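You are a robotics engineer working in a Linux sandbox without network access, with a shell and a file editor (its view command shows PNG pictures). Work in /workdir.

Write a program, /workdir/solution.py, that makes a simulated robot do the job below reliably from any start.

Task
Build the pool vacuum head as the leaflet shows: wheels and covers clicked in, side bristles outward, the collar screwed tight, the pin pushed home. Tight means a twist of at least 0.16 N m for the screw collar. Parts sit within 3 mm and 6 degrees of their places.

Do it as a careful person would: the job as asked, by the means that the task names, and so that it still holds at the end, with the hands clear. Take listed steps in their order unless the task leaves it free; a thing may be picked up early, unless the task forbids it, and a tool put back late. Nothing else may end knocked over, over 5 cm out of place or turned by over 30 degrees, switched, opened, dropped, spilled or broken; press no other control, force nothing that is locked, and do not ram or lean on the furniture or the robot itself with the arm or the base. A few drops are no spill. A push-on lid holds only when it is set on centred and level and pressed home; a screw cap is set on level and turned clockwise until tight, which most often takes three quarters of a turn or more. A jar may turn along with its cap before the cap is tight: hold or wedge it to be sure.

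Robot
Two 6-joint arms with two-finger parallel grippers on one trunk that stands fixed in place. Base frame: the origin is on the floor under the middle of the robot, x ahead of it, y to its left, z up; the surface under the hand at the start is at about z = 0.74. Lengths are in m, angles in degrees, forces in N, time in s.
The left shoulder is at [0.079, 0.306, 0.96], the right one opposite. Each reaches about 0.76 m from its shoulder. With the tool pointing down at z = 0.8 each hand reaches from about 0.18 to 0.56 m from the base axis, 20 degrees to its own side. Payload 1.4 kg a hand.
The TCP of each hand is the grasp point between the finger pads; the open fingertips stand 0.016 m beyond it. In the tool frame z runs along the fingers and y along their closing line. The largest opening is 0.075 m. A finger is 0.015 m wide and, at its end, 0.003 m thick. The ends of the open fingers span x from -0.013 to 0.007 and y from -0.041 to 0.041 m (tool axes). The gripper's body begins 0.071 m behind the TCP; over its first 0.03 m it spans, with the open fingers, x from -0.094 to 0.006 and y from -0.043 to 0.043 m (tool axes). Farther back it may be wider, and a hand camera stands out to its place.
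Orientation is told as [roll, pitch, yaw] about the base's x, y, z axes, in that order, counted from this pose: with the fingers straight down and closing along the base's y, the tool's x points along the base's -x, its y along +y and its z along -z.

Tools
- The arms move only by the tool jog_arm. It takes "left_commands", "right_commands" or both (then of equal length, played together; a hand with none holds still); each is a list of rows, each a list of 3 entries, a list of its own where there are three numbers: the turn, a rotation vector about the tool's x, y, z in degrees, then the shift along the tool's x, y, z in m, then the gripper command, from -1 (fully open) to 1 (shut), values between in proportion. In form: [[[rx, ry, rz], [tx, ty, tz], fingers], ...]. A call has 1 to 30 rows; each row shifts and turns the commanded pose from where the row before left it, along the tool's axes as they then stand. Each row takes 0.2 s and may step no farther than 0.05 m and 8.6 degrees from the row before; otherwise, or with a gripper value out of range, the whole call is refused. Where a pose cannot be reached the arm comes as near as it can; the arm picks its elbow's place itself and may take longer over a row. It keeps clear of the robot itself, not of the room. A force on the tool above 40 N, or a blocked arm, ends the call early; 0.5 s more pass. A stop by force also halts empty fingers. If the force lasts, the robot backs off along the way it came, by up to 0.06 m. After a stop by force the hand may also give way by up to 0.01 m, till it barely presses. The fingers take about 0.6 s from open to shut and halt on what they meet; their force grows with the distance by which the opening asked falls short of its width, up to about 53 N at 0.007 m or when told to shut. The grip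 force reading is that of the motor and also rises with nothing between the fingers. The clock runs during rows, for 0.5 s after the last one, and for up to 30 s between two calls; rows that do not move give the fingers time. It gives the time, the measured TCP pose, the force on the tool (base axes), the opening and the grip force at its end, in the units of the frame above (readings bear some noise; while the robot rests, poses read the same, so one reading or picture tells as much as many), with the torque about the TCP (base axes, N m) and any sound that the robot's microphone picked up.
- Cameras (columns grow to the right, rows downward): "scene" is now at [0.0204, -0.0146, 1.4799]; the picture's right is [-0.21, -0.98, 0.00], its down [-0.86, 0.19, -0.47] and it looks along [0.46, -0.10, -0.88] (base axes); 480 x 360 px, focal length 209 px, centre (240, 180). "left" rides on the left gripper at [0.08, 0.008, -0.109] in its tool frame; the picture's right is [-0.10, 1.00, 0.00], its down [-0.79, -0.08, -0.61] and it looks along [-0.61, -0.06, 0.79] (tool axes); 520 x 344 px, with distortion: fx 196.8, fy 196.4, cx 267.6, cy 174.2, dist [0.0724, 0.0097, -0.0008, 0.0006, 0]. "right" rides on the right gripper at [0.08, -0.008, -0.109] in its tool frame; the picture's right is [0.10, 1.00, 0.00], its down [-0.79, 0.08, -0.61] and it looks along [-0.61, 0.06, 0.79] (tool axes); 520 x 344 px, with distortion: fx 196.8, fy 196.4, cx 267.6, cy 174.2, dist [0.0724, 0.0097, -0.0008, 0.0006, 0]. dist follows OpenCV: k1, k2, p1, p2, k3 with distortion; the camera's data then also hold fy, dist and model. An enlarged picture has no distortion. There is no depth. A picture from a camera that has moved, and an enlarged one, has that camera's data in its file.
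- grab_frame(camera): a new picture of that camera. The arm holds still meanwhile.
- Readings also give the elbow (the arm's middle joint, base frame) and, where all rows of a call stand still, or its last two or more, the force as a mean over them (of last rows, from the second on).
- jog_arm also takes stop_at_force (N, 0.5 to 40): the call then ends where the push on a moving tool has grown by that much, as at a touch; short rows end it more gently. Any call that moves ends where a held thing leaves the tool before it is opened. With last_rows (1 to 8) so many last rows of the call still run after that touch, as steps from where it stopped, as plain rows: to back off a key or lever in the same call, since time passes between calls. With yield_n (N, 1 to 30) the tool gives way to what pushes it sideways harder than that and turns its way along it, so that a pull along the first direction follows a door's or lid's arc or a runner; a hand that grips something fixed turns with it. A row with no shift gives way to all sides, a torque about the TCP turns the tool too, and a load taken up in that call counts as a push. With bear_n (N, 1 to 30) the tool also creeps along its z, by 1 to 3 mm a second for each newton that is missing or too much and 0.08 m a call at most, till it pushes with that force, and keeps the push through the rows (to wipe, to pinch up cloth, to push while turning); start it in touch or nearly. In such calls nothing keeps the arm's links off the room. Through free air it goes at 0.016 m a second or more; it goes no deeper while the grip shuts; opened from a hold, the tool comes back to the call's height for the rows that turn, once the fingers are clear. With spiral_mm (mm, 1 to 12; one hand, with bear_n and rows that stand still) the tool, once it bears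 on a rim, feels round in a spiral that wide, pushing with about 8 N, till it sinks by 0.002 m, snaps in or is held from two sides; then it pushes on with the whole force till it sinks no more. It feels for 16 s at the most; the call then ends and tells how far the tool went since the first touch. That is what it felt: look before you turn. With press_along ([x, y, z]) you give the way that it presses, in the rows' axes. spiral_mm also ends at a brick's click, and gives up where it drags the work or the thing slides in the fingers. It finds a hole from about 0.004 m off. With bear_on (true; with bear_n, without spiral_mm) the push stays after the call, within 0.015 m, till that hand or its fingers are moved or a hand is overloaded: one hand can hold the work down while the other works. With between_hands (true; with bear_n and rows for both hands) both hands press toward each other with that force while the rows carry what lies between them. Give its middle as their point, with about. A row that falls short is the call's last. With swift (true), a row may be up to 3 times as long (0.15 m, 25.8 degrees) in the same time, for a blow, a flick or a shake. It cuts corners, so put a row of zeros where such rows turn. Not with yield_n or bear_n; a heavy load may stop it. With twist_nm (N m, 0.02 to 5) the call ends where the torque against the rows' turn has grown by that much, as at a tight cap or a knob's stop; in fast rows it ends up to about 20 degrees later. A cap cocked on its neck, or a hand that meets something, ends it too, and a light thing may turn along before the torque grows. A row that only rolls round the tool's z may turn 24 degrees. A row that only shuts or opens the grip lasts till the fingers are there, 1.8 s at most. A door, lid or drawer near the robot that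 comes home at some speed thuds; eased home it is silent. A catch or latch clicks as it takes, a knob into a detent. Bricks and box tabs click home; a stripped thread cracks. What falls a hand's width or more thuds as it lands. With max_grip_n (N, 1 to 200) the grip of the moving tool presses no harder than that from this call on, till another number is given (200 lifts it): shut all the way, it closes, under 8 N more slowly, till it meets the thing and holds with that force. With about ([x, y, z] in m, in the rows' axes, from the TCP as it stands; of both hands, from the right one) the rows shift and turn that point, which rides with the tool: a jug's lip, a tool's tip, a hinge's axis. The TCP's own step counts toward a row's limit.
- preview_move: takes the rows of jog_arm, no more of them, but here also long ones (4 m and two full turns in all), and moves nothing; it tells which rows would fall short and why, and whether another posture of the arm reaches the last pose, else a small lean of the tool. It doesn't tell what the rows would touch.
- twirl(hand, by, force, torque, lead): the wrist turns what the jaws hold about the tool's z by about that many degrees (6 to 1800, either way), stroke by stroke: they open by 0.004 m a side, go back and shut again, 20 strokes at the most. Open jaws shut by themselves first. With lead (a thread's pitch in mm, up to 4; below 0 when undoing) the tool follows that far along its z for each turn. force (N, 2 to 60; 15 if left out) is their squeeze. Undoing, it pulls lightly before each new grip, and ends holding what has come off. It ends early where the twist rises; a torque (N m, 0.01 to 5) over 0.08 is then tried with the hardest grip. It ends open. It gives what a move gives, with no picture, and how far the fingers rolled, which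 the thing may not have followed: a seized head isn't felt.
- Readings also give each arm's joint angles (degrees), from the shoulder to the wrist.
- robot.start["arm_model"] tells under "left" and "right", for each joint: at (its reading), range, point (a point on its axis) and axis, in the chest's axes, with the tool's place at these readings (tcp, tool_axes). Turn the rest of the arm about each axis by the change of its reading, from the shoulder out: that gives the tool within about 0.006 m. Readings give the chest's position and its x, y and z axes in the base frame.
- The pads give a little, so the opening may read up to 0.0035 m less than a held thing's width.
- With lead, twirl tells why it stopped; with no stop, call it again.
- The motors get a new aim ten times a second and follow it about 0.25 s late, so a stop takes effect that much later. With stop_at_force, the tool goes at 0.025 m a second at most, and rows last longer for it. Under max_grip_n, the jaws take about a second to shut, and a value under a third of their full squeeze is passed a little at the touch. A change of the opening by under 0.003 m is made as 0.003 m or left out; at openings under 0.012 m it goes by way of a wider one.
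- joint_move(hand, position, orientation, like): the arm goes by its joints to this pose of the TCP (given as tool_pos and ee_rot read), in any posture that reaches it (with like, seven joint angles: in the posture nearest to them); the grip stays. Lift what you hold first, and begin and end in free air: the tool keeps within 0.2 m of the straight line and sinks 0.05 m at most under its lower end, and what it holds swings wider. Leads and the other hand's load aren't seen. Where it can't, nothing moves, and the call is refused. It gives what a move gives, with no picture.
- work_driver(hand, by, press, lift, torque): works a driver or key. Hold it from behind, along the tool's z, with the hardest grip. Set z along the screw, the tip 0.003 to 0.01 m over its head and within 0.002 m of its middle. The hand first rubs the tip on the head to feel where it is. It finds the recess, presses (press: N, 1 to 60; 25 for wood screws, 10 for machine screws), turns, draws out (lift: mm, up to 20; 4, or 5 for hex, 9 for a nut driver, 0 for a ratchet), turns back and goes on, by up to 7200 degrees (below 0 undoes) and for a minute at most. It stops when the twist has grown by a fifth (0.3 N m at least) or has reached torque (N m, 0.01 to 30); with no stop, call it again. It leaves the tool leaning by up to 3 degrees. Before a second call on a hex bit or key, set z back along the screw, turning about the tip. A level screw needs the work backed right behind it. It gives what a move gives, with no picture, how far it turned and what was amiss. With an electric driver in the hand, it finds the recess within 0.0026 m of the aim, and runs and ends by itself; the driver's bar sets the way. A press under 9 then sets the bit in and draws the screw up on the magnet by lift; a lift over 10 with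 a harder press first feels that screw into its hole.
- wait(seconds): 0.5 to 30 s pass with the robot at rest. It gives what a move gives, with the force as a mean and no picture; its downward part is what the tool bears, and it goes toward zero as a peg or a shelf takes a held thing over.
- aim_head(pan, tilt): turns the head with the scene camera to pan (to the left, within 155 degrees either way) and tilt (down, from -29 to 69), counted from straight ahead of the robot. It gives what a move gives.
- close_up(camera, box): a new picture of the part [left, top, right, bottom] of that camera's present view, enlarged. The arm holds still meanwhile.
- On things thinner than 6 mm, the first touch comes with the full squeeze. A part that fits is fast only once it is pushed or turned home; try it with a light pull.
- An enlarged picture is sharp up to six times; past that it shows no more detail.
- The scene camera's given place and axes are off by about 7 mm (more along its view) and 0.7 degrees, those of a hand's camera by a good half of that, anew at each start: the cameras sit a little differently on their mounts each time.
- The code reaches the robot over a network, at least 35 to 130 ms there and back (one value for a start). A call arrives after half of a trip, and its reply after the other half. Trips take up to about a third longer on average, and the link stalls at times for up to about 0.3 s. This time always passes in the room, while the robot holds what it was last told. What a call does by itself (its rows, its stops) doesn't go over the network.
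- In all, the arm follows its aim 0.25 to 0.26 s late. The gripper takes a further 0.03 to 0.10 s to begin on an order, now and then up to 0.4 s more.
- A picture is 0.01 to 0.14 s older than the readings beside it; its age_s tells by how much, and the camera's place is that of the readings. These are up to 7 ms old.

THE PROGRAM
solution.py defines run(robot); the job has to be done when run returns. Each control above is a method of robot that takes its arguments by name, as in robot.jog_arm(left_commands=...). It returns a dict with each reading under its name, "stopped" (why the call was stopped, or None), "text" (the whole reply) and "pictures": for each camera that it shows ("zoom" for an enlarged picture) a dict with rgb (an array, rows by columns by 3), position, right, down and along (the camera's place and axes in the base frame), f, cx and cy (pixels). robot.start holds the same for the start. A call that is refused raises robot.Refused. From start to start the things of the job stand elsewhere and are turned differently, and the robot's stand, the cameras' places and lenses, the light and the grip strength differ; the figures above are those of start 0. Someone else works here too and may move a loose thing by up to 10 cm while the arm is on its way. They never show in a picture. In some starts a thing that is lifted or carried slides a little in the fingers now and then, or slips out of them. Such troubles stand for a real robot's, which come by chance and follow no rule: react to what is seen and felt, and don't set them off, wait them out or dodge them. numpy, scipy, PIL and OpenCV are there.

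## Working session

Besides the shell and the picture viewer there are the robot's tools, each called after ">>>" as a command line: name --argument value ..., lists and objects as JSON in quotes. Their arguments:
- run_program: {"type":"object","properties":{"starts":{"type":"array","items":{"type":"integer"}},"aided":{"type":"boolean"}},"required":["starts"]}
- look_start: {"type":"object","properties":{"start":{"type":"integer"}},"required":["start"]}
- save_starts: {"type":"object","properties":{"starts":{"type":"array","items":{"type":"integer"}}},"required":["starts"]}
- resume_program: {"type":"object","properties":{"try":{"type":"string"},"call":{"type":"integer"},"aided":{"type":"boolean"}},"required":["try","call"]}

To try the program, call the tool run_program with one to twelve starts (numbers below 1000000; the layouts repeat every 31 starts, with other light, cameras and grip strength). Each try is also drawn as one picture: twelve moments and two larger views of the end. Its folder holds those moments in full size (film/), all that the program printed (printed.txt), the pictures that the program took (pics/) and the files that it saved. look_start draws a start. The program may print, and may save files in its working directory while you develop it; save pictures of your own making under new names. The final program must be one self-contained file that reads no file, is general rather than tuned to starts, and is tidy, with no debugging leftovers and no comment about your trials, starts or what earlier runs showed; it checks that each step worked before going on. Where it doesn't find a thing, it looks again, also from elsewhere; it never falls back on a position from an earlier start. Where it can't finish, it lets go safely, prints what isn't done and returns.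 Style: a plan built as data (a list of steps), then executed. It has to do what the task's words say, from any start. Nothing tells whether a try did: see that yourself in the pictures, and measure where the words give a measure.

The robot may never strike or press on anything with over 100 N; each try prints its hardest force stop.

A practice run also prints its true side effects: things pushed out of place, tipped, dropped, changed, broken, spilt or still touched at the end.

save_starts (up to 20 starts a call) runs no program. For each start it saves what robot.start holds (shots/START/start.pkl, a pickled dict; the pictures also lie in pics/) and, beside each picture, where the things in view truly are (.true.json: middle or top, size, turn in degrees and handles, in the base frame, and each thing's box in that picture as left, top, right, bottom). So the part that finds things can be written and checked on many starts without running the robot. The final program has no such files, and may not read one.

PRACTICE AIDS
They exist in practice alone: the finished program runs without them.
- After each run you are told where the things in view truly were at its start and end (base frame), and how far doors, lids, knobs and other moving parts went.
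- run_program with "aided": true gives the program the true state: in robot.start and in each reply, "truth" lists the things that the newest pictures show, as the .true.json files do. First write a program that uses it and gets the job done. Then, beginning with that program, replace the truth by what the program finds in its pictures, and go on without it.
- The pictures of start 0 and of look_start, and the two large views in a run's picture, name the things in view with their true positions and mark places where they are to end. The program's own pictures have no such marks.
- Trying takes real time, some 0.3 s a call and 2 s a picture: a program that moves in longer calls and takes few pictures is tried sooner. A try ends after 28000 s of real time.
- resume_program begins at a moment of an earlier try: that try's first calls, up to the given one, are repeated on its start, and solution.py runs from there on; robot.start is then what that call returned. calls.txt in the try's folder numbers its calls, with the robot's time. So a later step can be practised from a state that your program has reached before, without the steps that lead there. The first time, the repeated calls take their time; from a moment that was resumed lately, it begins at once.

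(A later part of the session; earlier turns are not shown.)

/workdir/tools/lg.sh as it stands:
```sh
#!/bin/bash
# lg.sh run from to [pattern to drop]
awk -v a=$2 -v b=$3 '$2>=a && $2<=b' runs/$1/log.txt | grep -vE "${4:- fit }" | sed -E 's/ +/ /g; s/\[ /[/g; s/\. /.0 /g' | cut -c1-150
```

```bash
cd /workdir; f() { echo "== $1"; tools/lg.sh $1 $2 $3 "trim| held 0| fit |INSIST|press|STOPPED|KEYS" | awk '/standing/{a=b;b=$4" "$5" "$6" "$7" "$8" "$9; next} /GATE/{print $2,a," > ",b,$3,$4,$6,$7,$8,$10; next} {print}' | cut -c1-150; }; f 021_start97 250 445 | tail -18; f 021_start103 740 925 | tail -17; f 021_start109 1081 1380 | tail -32
```

```text
== 021_start97
256 33.2 [1.4 -3.5] [-0.5 -0.1 -0.3]  >  22.2 [-4.4 1.7] [0.7 1.2 -0.3] GATE 26.3 [0.0 0.] passed 
279 16.0 [-1.0 1.6] [0.7 -0.0 0.1]  >  15.8 [-1.1 1.6] [0.8 -0.0 0.0 GATE 16.5 [0.0 0.] BLOCKED -0.5
302 17.1 [0.9 -0.9] [-0.5 -1.0 -0.2]  >  11.6 [-2.0 1.4] [0.2 -0.3 -0.1] GATE 16.5 [0.2 -0.4] passed 
324 11.5 [1.6 -1.1] [-0.8 -1.4 0.1]  >  8.7 [0.2 0.5] [-0.5 -1.2 -0.1] GATE 10 [0.0 -0.2] BLOCKED 0.7
343 8.7 [0.2 0.5] [-0.5 -1.2 -0.1]  >  14.5 [-1.2 -0.5] [-1.2 -1.4 -0.7] GATE 10 [0.2 -0.8] passed 
352 15.8 [-0.1 -0.1] [-1.3 -1.8 0.6]  >  9.9 [-1.9 1.4] [-0.8 -1.2 0.7] GATE 16.5 [0.0 -0.8] passed 
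371 9.9 [-1.9 1.4] [-0.8 -1.2 0.7]  >  14.1 [-0.8 -0.7] [-1.1 -1.7 -0.2] GATE 10 [0.2 -0.8] passed 
380 19.0 [-0.5 -1.4] [-1.2 -2.0 -0.1]  >  13.3 [-3.3 1.7] [-0.8 -1.3 -0.2] GATE 16.5 [0.0 -0.8] passed 
402 10.9 [-3.7 1.6] [-0.7 -1.3 -0.3]  >  9.9 [-4.1 1.5] [-0.6 -1.6 -0.3] GATE 10 [0.2 -0.8] BLOCKED 0.9
410 9.9 [-4.1 1.5] [-0.6 -1.6 -0.3]  >  14.5 [0.6 -0.7] [-1.6 -3.3 0.0 GATE 10 [0.2 -0.6] passed 
422 20.2 [0.6 -1.0 ] [-1.8 -3.3  >  13.4 [-2.4 1.9] [-0.7 -2.6 -0.0 GATE 16.5 [0.2 -0.8] BLOCKED 4.0
435 18.4 [1.5 1.2] [-1.0 -4.8 0.2]  >  12.9 [-1.9 2.1] [-0.5 -3.8 0.1] GATE 16.5 [1.0 0.6] BLOCKED 7.2
 261 439 TROUBLE Trouble('the wheel does not go in') 
 262 442 place False [323.8 -77.2 781.0 ] q [49.7 52.8 73.7 51.6 85.3 78.3]
 427 765 take weight right 0.0 at [290.4 -14.3 748.5] w 0.0296 q [57.9 41.0 98.5 36.1 89.9 -32.4]
 433 774 grip 29.5 29.6 48.2
 435 776 place True [452.2 -218.8 781.2] q [18.4 37.7 100.6 36.6 88.5 -72.5]
800 3.6 [0.1 -0.5] [2.0 0.6 0.5]  >  3.8 [0.1 -0.6] [2.1 0.4 0.4] GATE 5 [0.0 0.] BLOCKED -0.3
808 3.6 [-0.5 0.3] [2.3 0.6 0.1]  >  3.6 [-0.4 0.3] [2.3 0.6 0.1] GATE 5 [0.0 0.2] BLOCKED 0.5
819 3.1 [-0.4 -0.7] [-0.3 0.2 0.5]  >  3.3 [-0.5 -0.8] [-0.4 0.3 0.5] GATE 5 [0.4 0.6] BLOCKED 1.5
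827 4.9 [-1.2 0.9] [0.1 0.3 -0.2]  >  5.1 [-1.2 0.9] [0.1 0.2 -0.3] GATE 5 [-0.6 1.2] BLOCKED 1.4
837 4.6 [1.7 0.4] [0.2 -0.4 -0.4]  >  4.7 [1.7 0.4] [0.3 -0.4 -0.5] GATE 5 [1.8 0.0 ] farther
848 4.9 [-2.5 -0.4] [0.2 0.6 0.4]  >  5.0 [-2.6 -0.5] [0.3 0.6 0.4] GATE 5 [-2.2 -0.6] BLOCKED 1.6
858 4.8 [0.0 -2.5] [-0.8 -0.1 0.3]  >  4.9 [0.1 -2.5] [-0.8 -0.1 0.4] GATE 5 [0.8 -2.2] BLOCKED 1.7
870 4.7 [0.3 3.0 ] [1.1 -0.1  >  4.9 [0.4 2.8] [1.1 -0.2 0.4] GATE 5 [0.6 2.4] BLOCKED 1.8
881 4.6 [2.4 -0.7] [0.3 -0.6 0.0  >  4.6 [2.5 -0.6] [0.4 -0.8 -0.1] GATE 5 [2.6 -1.0 ] farther
894 5.2 [-2.2 1.9] [0.6 0.7 0.5]  >  5.5 [-2.2 1.7] [0.6 0.8 0.5] GATE 5 [-2.2 2.0 ] farther
904 5.1 [2.9 1.5] [0.6 -0.6 -0.3]  >  5.2 [2.9 1.5] [0.6 -0.5 -0.5] GATE 5 [2.6 1.8] BLOCKED 1.6
917 5.2 [-1.9 -1.8] [-0.2 0.7 0.6]  >  5.4 [-1.9 -1.8] [-0.2 0.6 0.6] GATE 5 [-1.8 -2.4] BLOCKED 1.4
 549 919 TROUBLE Trouble('the weight does not go in') 
 550 922 place False [276.5 -228.7 766.1] q [9.8 13.9 145.7 17.7 89.0 69.5]
== 021_start109
 660 1140 take brush left 1.0 at [339.7 -86.4 760.1] w 0.057 q [53.3 47.8 83.7 28.8 78.5 -26.2]
 667 1151 grip 56.5 57.0 53.4
 669 1153 place True [376.9 280.1 783.7] q [7.1 25.8 120.3 35.8 108.0 98.8]
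1181 22.8 [1.5 -0.0 ] [0.7 -0.5  >  22.8 [1.4 0.0 ] [0.7 -0.6 GATE 20 [0.0 0.] BLOCKED -3.5
1198 21.1 [0.8 -0.2] [0.1 -0.1 -0.0  >  21.1 [0.9 -0.2] [-0.0 -0.2 -0.0 GATE 20 [0.0 0.] BLOCKED -4.5
1211 20.6 [-0.3 -0.3] [-0.0 0.3 0.1]  >  20.7 [-0.3 -0.3] [-0.1 0.2 0.0 GATE 20 [-0.6 0.0 ] farther
1227 20.3 [0.6 0.0 ] [-0.0 0.3  >  20.3 [0.7 -0.0 ] [-0.0 0.2 GATE 20 [0.8 -0.2] BLOCKED -5.4
1240 20.3 [-0.9 0.1] [0.1 0.7 -0.0  >  20.3 [-0.8 0.0 ] [-0.1 0.6 GATE 20 [-1.0 0.] BLOCKED -5.7
1268 20.0 [-0.0 -1.1] [-0.0 0.6 0.3]  >  20.0 [0.1 -1.1] [-0.1 0.6 0.3] GATE 20 [0.4 -0.8] BLOCKED -5.7
1283 20.1 [-0.8 -0.4] [0.2 0.9 0.3]  >  20.1 [-0.7 -0.4] [0.0 0.9 0.3] GATE 20 [-1.2 -0.4] BLOCKED -5.8
1296 19.9 [1.2 -0.2] [0.4 0.5 0.2]  >  19.9 [1.3 -0.3] [0.4 0.5 0.2] GATE 20 [1.4 -0.2] BLOCKED -5.7
1312 20.4 [0.2 1.3] [0.9 0.7 0.1]  >  20.3 [0.3 1.3] [0.9 0.7 0.1] GATE 20 [0.0 1.4] BLOCKED -6.0
1336 20.2 [-1.7 0.5] [0.8 1.2 0.2]  >  20.2 [-1.7 0.5] [0.8 1.2 0.1] GATE 20 [-1.6 0.6] BLOCKED -6.2
1351 19.5 [-0.5 -1.8] [0.3 1.2 0.1]  >  19.5 [-0.5 -1.8] [0.2 1.2 0.0 GATE 20 [-0.4 -1.8] BLOCKED -5.8
1371 20.1 [2.1 0.3] [1.4 0.4 0.3]  >  20.1 [2.2 0.2] [1.3 0.4 0.2] GATE 20 [2.0 0.] BLOCKED -5.9
 844 1374 TROUBLE Trouble('the brush does not go in') 
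 845 1376 place False [564.4 315.1 766.0 ] q [-7.0 67.6 48.9 66.2 57.5 -97.0 ]
```

```bash
cd /workdir; wc -l src/*.py; ls; cat src/a_geometry.py src/b_models.py
```

```text
   186 src/a_geometry.py
   308 src/b_models.py
   310 src/c_vision.py
   350 src/d_arm.py
   246 src/e_bench.py
   290 src/f_plan.py
   546 src/g_job.py
   177 src/h_steps.py
  2413 total
dev
pics
runs
shots
solution.py
src
start0
tmp
tools
from contextlib import suppress
from dataclasses import dataclass, replace
from functools import lru_cache

import cv2
import numpy as np
from scipy.optimize import least_squares
from scipy.spatial import ConvexHull
from scipy.spatial.transform import Rotation
from scipy.special import ndtr

MM = 1e-3
DEG = np.pi / 180
TABLE = 0.74
UP = np.array([0.0, 0.0, 1.0])
DOWN = np.diag([-1.0, 1.0, -1.0])


# ---------------------------------------------------------------- geometry

def rot(v):
    """The rotation matrix of a rotation vector."""
    a = np.sqrt(v[0] ** 2 + v[1] ** 2 + v[2] ** 2) + 1e-12
    K = np.array([[0, -v[2], v[1]], [v[2], 0, -v[0]], [-v[1], v[0], 0]]) / a
    return np.eye(3) + np.sin(a) * K + (1 - np.cos(a)) * K @ K


def rx(a):
    return rot((a, 0, 0))


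def ry(a):
    return rot((0, a, 0))


def rz(a):
    return rot((0, 0, a))


def rotvec(R):
    return Rotation.from_matrix(R).as_rotvec()


def angle(R):
    return np.arccos(np.clip((np.trace(R) - 1) / 2, -1, 1))


def turn_onto(a, b):
    """The least rotation that takes direction a to direction b."""
    v = np.cross(a, b)
    return rot(unit(v) * np.arctan2(norm(v), np.dot(a, b)))


def norm(v):
    return float(np.linalg.norm(v))


def unit(v):
    return np.asarray(v) / (norm(v) + 1e-12)


def pose(p=(0, 0, 0), R=None):
    T = np.eye(4)
    T[:3, 3] = p
    if R is not None:
        T[:3, :3] = R
    return T


def inv(T):
    return pose(-T[:3, :3].T @ T[:3, 3], T[:3, :3].T)


def shifted(T, d):
    return pose(T[:3, 3] + d, T[:3, :3])


def turned(T, R):
    """The pose T turned about its own origin by R, given in the outer frame."""
    return pose(T[:3, 3], R @ T[:3, :3])


def apply(T, P):
    return P @ T[:3, :3].T + T[:3, 3]


def offset(A, B):
    """Shift and turn, in the outer frame, that take pose A to pose B."""
    return np.r_[B[:3, 3] - A[:3, 3], rotvec(B[:3, :3] @ A[:3, :3].T)]


def moved(T, x):
    return pose(T[:3, 3] + x[:3], rot(x[3:]) @ T[:3, :3])


def circle(n, start=0.0):
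    a = (np.arange(n) + start) * 2 * np.pi / n
    return np.c_[np.cos(a), np.sin(a)]


def grid(*axes):
    return np.stack(np.meshgrid(*axes, indexing='ij'), -1).reshape(-1, len(axes))


AXES = {'z': np.eye(3), 'x': np.eye(3)[[2, 0, 1]], 'y': np.eye(3)[[1, 2, 0]]}


class Shape:
    """Convex solids, which hide what is behind them, and the edges that a picture shows. Built in mm."""

    def __init__(self):
        self.corners, self.planes, self.lines, self.rims, self.barrels = [], [], [], [], []

    def solid(self, points):
        points = np.array(points, float) * MM
        planes = ConvexHull(points).equations
        self.corners.append(points)
        self.planes.append(planes[np.unique(planes.round(6), axis=0, return_index=True)[1]].astype(np.float32))

    def path(self, points):
        points = np.array(points, float) * MM
        self.lines += zip(points, points[1:])

    def loop(self, points):
        self.path([*points, points[0]])

    def prism(self, outline, axis, lo, hi, edges=True):
        a, b = (np.array([[u, v, w] for u, v in outline], float) @ AXES[axis].T for w in (lo, hi))
        self.solid(np.r_[a, b])
        if edges:
            self.loop(a)
            self.loop(b)
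            self.lines += zip(a * MM, b * MM)

    def box(self, x, y, z, edges=True):
        self.prism([(x[0], y[0]), (x[1], y[0]), (x[1], y[1]), (x[0], y[1])], 'z', *z, edges)

    def rim(self, r, height, axis='z', at=(0, 0)):
        self.rims.append((AXES[axis], np.array([*at, height]) * MM, r * MM))

    def drum(self, r, lo, hi, axis='z', at=(0, 0), rims=(0, 1), bore=0):
        """A cylinder, or a tube where a bore is given."""
        ring = circle(16)
        if bore:
            for a, b in zip(ring, np.roll(ring, 1, 0)):
                self.prism(np.array([a * r, b * r, b * bore * 1.02, a * bore * 1.02]) + at, axis, lo, hi, False)
        else:
            self.prism(ring * r + at, axis, lo, hi, False)
        for i in rims:
            self.rim(r, (lo, hi)[i], axis, at)
        self.barrels.append((AXES[axis], np.array(at) * MM, r * MM, lo * MM, hi * MM))

    def samples(self, eye, gap):
        """Points on the edges and on the outlines of round sides as seen from eye, and their tangents."""
        lines, points, tangents = list(self.lines), [], []
        for A, at, r, lo, hi in self.barrels:
            e = (eye @ A)[:2] - at
            for side in (-1, 1):
                a = np.arctan2(e[1], e[0]) + side * np.arccos(r / max(norm(e), r * 1.001))
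                c = at + r * np.array([np.cos(a), np.sin(a)])
                lines.append((A @ [*c, lo], A @ [*c, hi]))
        a, b = np.array(lines).transpose(1, 0, 2)
        length = np.linalg.norm(b - a, axis=1)
        n = np.floor(length / gap + 0.37).astype(int)
        i = np.repeat(np.arange(len(n)), n)
        t = (np.arange(n.sum()) - np.repeat(np.cumsum(n) - n, n) + 0.5) / n[i]
        points.append(a[i] + t[:, None] * (b - a)[i])
        tangents.append((b - a)[i] / length[i, None])
        for A, centre, r in self.rims:
            c = circle(max(6, int(2 * np.pi * r / gap)), 0.3)
            points.append((centre + r * c @ np.eye(3)[:2]) @ A.T)
            tangents.append(c @ [[0, 1, 0], [-1, 0, 0]] @ A.T)
        return np.vstack(points), np.vstack(tangents)

    def hides(self, P, eye, grow=-0.12 * MM):
        """Which of the points P a solid, grown by so much, hides from eye."""
        if not len(P) or not self.planes:
            return np.zeros(len(P), bool)
        E = np.vstack(self.planes) - np.float32([0, 0, 0, grow])
        first = np.cumsum([0] + [len(e) for e in self.planes[:-1]])
        a = E[:, :3] @ P.T.astype(np.float32) + E[:, 3:]
        b = (E[:, :3] @ eye.astype(np.float32) + E[:, 3])[:, None]
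        t = a / np.where(a == b, np.float32(1e-9), a - b)
        enter = np.maximum.reduceat(np.where(a > 0, np.where(b > 0, 9, t), 0), first)
        leave = np.minimum.reduceat(np.where(b > 0, t, 1), first)
        return (enter < leave).any(0)


# ---------------------------------------------------------------- the things, in mm

PLATE = 16 * MM
SIGNS = (-1, 1)
CORNERS = [(1, 1), (1, -1), (-1, 1), (-1, -1)]


def oblong(x, y, half_x, half_y, z):
    return [(x + a * half_x, y + b * half_y, z) for a, b in ((-1, -1), (1, -1), (1, 1), (-1, 1))]


def wall(shape, axis, inner, side, span, thick, high, bevel):
    """A wall along an axis, from `inner` outward to that side, with a lead-in on its inner top edge."""
    outer = inner + side * thick
    section = [(inner, 0), (outer, 0), (outer, high), (inner + side * bevel, high), (inner, high - 1.5 * bevel)]
    shape.prism(section if axis == 'x' else [(v, u) for u, v in section], axis, *span)


def plate_shape():
    s = Shape()
    s.loop(oblong(0, 0, 75, 180, 0))
    s.box((-75, 75), (-180, 180), (-5.6, 0), False)
    for a, b in CORNERS:
        s.loop(oblong(36 * a, 134 * b, 21.5, 8.5, 0))
    return s


def deck_shape():
    s = plate_shape()
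    s.loop(oblong(0, 0, 75, 180, -5.6))
    for a, b in CORNERS:
        x, slot, frame = 36 * a, 134 * b, 77 * b
        for c in SIGNS:
            wall(s, 'x', slot + 17.2 * c, c, (x - 8.05, x + 8.05), 4.25, 10.6, 1.6)
            for d in SIGNS:
                wall(s, 'y', x + 3.8 * d, d, (slot + 8.9 * c, slot + 17.4 * c), 4.25, 10.6, 1.6)
            wall(s, 'x', frame + 27.4 * c, c, (x - 18.7, x + 18.7), 3.3, 5, 1.3)
            wall(s, 'y', x + 15.4 * c, c, (frame - 27.4, frame + 27.4), 3.3, 5, 1.3)
    for c in SIGNS:
        s.box((-22, 22), (169 * c - 1.95, 169 * c + 1.95), (0, 17.2))
        s.box((54 + 11.67 * c, 54 + 14.17 * c), (-12.3, 12.3), (0, 15.6))
        s.rim(4.4, 5.9 * c, 'y', (34.2, 54))
    s.box((43.2, 64.8), (-5.9, 5.9), (0, 43.85))
    s.box((48.4, 59.6), (18.7, 22.25), (0, 39.65))
    s.drum(21.85, 0, 16, rims=(0,))
    s.drum(22.1, 16, 29.7, rims=(1,))
    s.drum(21.85, 29.7, 32.6, rims=(1,))
    s.drum(16.45, 32.6, 45.5)
    s.prism(circle(16) * 15.3, 'z', 45.5, 47.1, False)
    s.rim(15.3, 47.1)
    s.rim(13.3, 47.1)
    return s


def wheel_shape():
    s = Shape()
    s.drum(20, -5.85, 5.85, 'y')
    s.prism(circle(16) * 18.8, 'y', -7.06, 7.06, False)
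    s.drum(3.5, -17.4, 17.4, 'y')
    for c in SIGNS:
        s.rim(15.9, 7.06 * c, 'y')
        s.rim(18.8, 7.06 * c, 'y')
    return s


def block_shape(x, y, z):
    s = Shape()
    s.box((-x, x), (-y, y), (-z, z))
    return s


def weight_shape():
    s = block_shape(14.8, 26.8, 8.45)
    for c in SIGNS:
        s.path([(4.8 * c, -10, 8.45), (4.8 * c, 10, 8.45)])
    return s


def brush_shape():
    s = block_shape(28.5, 8.33, 11.84)
    s.box((-25.55, 25.55), (8.33, 21.2), (-8.5, 1.5))
    return s


def ring_shape():
    s = Shape()
    s.drum(21.5, -1.8, 1.8, bore=16.93)
    for c in SIGNS:
        s.rim(16.93, 1.8 * c)
    return s


def swivel_shape():
    s = Shape()
    s.drum(21.3, -29, -27)
    s.drum(19.2, -27, 27, rims=(0,))
    s.prism(circle(16) * 18.3, 'z', 27, 29, False)
    s.rim(18.3, 29)
    s.rim(15.9, 29)
    return s


def collar_shape():
    s = Shape()
    s.drum(27.5, -11.9, 11.9)
    s.rim(19.9, 11.9)
    return s


def fork_shape():
    s = Shape()
    s.drum(14, -8.5, 62)
    s.rim(11.3, 62)
    s.box((-10.8, 10.8), (-12.3, 12.3), (-16.7, -8.5))
    for c in SIGNS:
        s.box((-10.8, 10.8), (6.5 * c, 12.3 * c), (-62, -16.7))
        s.rim(4.35, 12.3 * c, 'y', (-27.7, 0))
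    return s


def pin_shape():
    s = block_shape(7.8, 9.7, 7.8)
    s.drum(3.95, 9.7, 38, 'y')
    s.prism(circle(16) * 2.4, 'y', 38, 39.5, False)
    s.rim(2.4, 39.5, 'y')
    return s


def stand_shape():
    s = Shape()
    s.box((-27, 27), (-27, 27), (0, 3))
    s.box((-30, 30), (-9, 9), (3, 14))
    return s


def tray_shape():
    s = Shape()
    s.box((-135, 135), (-26, 26), (0, 3))
    for x in (-100, -33, 33, 100):
        s.box((x - 19, x + 19), (-11, 11), (3, 9))
    return s


def finger_shape(opening):
    """The fingers in the tool frame: their solids, and their outline as the hand's camera sees it."""
    s = Shape()
    knuckle = [(8.2, 0, -12.3), (8.2, 7.4, -12.3), (-29, 0, -12.3), (-29, 4, -12.3)]
    for c in SIGNS:
        def placed(points):
            return [(x, c * (opening / MM / 2 + thick), z) for x, thick, z in points]
        s.solid(placed([(7, 0, 16), (7.8, 2.6, 15.7), (-3.5, 0, 16), (-3.5, 2.6, 15.7), *knuckle]))
        s.solid(placed([(8.5, 22, -47.6), (8.5, 1, -66), (8.5, 22, -66), (-60, 2, -47), (-60, 12, -66), *knuckle]))
        s.path(placed([(-45.4, 2.1, -30), (-16.1, 0.1, 1.7), (-3.45, 0.1, 15.9), (7, 0.1, 16), (7.8, 2.58, 15.7),
                       (8.2, 7.42, -12.3), (8.5, 22, -47.6)]))
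    return s


def hand_shape(opening):
    s = finger_shape(opening)
    s.box((-94, 8), (-47, 47), (-135, -66), False)
    return s


def spins(axis, degrees):
    return [rot(np.eye(3)['xyz'.index(axis)] * a * DEG) for a in degrees]


def seat(x, y, z, yaw=0):
    return pose(np.array([x, y, z]) * MM, rz(yaw * DEG))


@dataclass
class Pinch:
    """A way to hold a part: the fingertips' place and the tool's axes in the part's frame."""
    tool: np.ndarray
    width: float
    cost: float
    fits: bool


def pinches(at, width, headings, leans=range(-30, 51, 10), cost=0.0, fits=True, frame=np.eye(3)):
    """Holds from above at that point, closing along the y of each heading; `fits` if they serve at the seat."""
    return [Pinch(pose(np.array(at) * MM, frame @ rz(h * DEG) @ ry(-a * DEG) @ DOWN) @ pose(-FINGERTIPS),
                  width * MM, cost, fits) for h in headings for a in leans]


@dataclass(eq=False)
class Kind:
    name: str
    shape: Shape
    tone: str
    period: int                                         # yaw after which it looks the same; 0 if round
    plain: float                                        # the rating at which a picture plainly shows it
    pinches: list = ()
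    seats: list = ()                                    # its places in the deck's frame
    gates: tuple = ()                                   # narrows: mm before the seat, and the play to either side
    nose: float = 0                                     # mm from its origin to what leads through the gates
    pushes: tuple = (6,)                                # N with which it is pushed home, in turn
    clicks: bool = False
    squeeze: float = 50
    same: list = (np.eye(3),)                           # turns that leave it as it is
    either: list = None                                 # those of them that the hand may have at the seat
    rests: list = (np.eye(3),)                          # the ways it can lie
    inward: tuple = (0, 0, -1)
    floor: float = 0.0                                  # the height of what it lies on at first
    short: float = 0                                    # mm before the seat at which it is let go
    weight: float = 0.2
    aim: float = 1.5                                    # mm by which the fingers may miss their place on it
    farther: float = 0                                  # mm by which its rounded edges make it look farther away
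    proud: float = 2.5                                  # mm by which it may stand before its seat when let go
    zoom: float = 2.2
    tries: int = 12                                     # at its gates, before it is taken afresh

    def top(self, T):
        return apply(T, np.vstack(self.shape.corners))[:, 2].max()

    def bottom(self, T):
        return apply(T, np.vstack(self.shape.corners))[:, 2].min()

    def lying(self, R, x, y, floor=None):
        floor = self.floor if floor is None else floor
        return pose((x, y, TABLE + floor - (np.vstack(self.shape.corners) @ R[2]).min()), R)

    def settled(self, T):
        """The pose T, tilted to the nearest of the ways to lie."""
        up = T[2, :3]
        rests = [S @ R[2] for R in self.rests for S in self.same] + [*np.eye(3), *-np.eye(3)]
        return turned(T, turn_onto(T[:3, :3] @ max(rests, key=lambda rest: rest @ up), UP))

    def like(self, T, other):
        """Of the poses that look the same as T, the one turned most like the other."""
        twins = HALF if self.period == 180 and len(self.same) == 1 else self.same
        return pose(T[:3, 3], min((T[:3, :3] @ S for S in twins), key=lambda R: angle(R.T @ other[:3, :3])))

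    def guesses(self, x, y, step=15):
        return [self.lying(rz(a * DEG) @ R, x, y) for i, R in enumerate(self.rests)
                for a in range(0, 360 if i else max(1, self.period), step)]

    def tumbles(self):
        """Rotations that cover all the ways in which it may have fallen."""
        ups = []
        for up in map(unit, grid(*[[1e-6, -1, 1, -0.4, 0.4]] * 3)[1:]):
            if all(up @ S @ other < 0.96 for other in ups for S in self.same):
                ups.append(up)
        return [rz(a * DEG) @ turn_onto(up, UP) for up in ups for a in range(0, 360, 18)]

    def attitudes(self):
        """More ways to set it down: tilted, so that it falls upright, or on another of its sides."""
        x, y, z = np.ptp(np.vstack(self.shape.corners), axis=0)
        tilt = min(20, np.arctan(min(x, y) / z) / 2 / DEG)
        tilts = (tilt, -tilt)[:1 + (self.period == 360)]
        long, short = 'xy' if x > y else 'yx'
        return spins(long, (*tilts, 90, 90 + tilt / 2, 180)) + spins(short, (*tilts, 90))

    def rolled_pinches(self):
        """Holds from all round, by which it is righted after a fall."""
        widths = {h: p.width / MM for p in self.pinches for h in range(0, self.period or 90, 90)
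                  if abs(rz(h * DEG)[:, 1] @ p.tool[:3, 1]) > 0.99}
        middle, leans = (0, 0, 30 * (self is FORK)), range(-180, 180, 12)
        height = np.ptp(np.vstack(self.shape.corners)[:, 2]) / MM
        holds = [p for h, width in widths.items() for p in pinches(middle, width, [h], leans, 1.5, False)]
        if 10 < height < 30:
            holds += pinches(middle, height, [0], leans[::2], 2.5, False, rx(90 * DEG))
        return holds


FINGERTIPS = np.array([1.5, 0, 11]) * MM
ROUND, HALF = spins('z', range(0, 360, 15)), spins('z', (0, 180))

DECK = Kind('deck', deck_shape(), 'blue', 360, 1.3, floor=PLATE - 5.6 * MM)
DECK_PLATE = plate_shape()
TRAY = Kind('tray', tray_shape(), 'card', 180, 1.3)
STAND = Kind('stand', stand_shape(), 'card', 180, 1.1)
WHEEL = Kind('wheel', wheel_shape(), 'white', 180, 0.95,
             pinches((0, 0, 15), 14.1, [0]) + pinches((0, 0, 0), 40, [90], range(-90, 91, 10), 1, False),
             [seat(36 * a, 134 * b, 4.3) for a, b in CORNERS], [(26.3, 4, 1.8), (16.5, 4, 1.4), (10, 1.9, 1.4)],
             pushes=(10, 20), clicks=True, same=[S @ H for S in spins('y', range(0, 360, 15)) for H in HALF],
             either=HALF, rests=[np.eye(3), rx(56 * DEG)], farther=-1.2)
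WEIGHT = Kind('weight', weight_shape(), 'grey', 180, 1.35,
              pinches((0, 0, 5.5), 29.6, [90]) + pinches((0, 0, 5.5), 53.6, [0], cost=1),
              [seat(36 * a, 77 * b, 8.45) for a, b in CORNERS], [(5, 1.4, 1.4)], 8.45, weight=2.2, same=HALF,
              farther=-1, proud=1.2)
COVER = Kind('cover', block_shape(18.4, 30.5, 7.5), 'yellow', 180, 1.5,
             pinches((0, 0, 3.5), 36.8, [90]) + pinches((0, 0, 3.5), 61, [0], cost=1.5),
             [seat(36 * a, 77 * b, 12.5) for a, b in CORNERS], [(11.9, 0.55, 0.55)], 7.5, pushes=(10, 20), clicks=True,
             squeeze=40, same=HALF, farther=1.3)
BRUSH = Kind('brush', brush_shape(), 'dark', 360, 1.45,
             pinches((0, 0, 4), 57, [90, 270]) + pinches((0, 0, 9.5), 16.7, [0, 180], cost=0.7),
             [seat(0, 169, 11.84), seat(0, -169, 11.84, 180)], [(20, 0.6, 1.2)], 11.84, pushes=(10, 18), farther=-1)
RING = Kind('ring', ring_shape(), 'red', 0, 1.4,
            pinches((0, 0, 3), 43, [0], range(-20, 41, 10)) + pinches((0, 0, 4.8), 43, [0], range(-10, 11, 10), 2),
            [seat(0, 0, 36)], [(12.9, 1.3, 1.3)], 1.8, pushes=(), squeeze=10, same=ROUND, short=2, aim=0.8, proud=4,
            floor=14 * MM)
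SWIVEL = Kind('swivel', swivel_shape(), 'white', 0, 0.95, pinches((0, 0, 12), 38.4, [0]),
              [seat(0, 0, 67.8)], [(8.4, 1.3, 1.3)], 29, squeeze=30, same=ROUND)
COLLAR = Kind('collar', collar_shape(), 'dark', 0, 1.45, pinches((0, 0, 3), 55, [0], range(-10, 41, 10)),
              [seat(0, 0, 35.2)], [(73.5, 3, 3), (50, 1.4, 1.4)], pushes=(4,), squeeze=30, same=ROUND, short=8, proud=11)
FORK = Kind('fork', fork_shape(), 'white', 180, 0.85,       # from ahead, the swivel would hide its seat
            pinches((0, 0, 30), 28, (45, 135)) + pinches((0, 0, 30), 28, (60, 120), cost=0.4)
            + pinches((0, 0, 30), 28, (75, 90, 105), cost=1.2) + pinches((0, 0, 30), 28, (-25, 0, 25), fits=False),
            [seat(54, 0, 62)], [(44, 2, 0.35), (15.6, 0.35, 2)], 62, same=HALF, zoom=2.0, tries=24)
PIN = Kind('pin', pin_shape(), 'orange', 360, 1.4,          # the more the hand leans, the less the pin's tip shows
           [pinches((0, -3, 2), 15.6, [90], [lean], 0.25 * (lean - 33))[0] for lean in (33, 36, 39, 42)]
           + pinches((0, 0, 2), 15.6, [90, 270], fits=False),
           [seat(54, -21.8, 34.2)], [(29, 1.5, 1.5)], 39.5, inward=(0, 1, 0), short=12, proud=21, zoom=2.6)
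PARTS = [WHEEL, WEIGHT, COVER, BRUSH, RING, SWIVEL, COLLAR, FORK, PIN]
```

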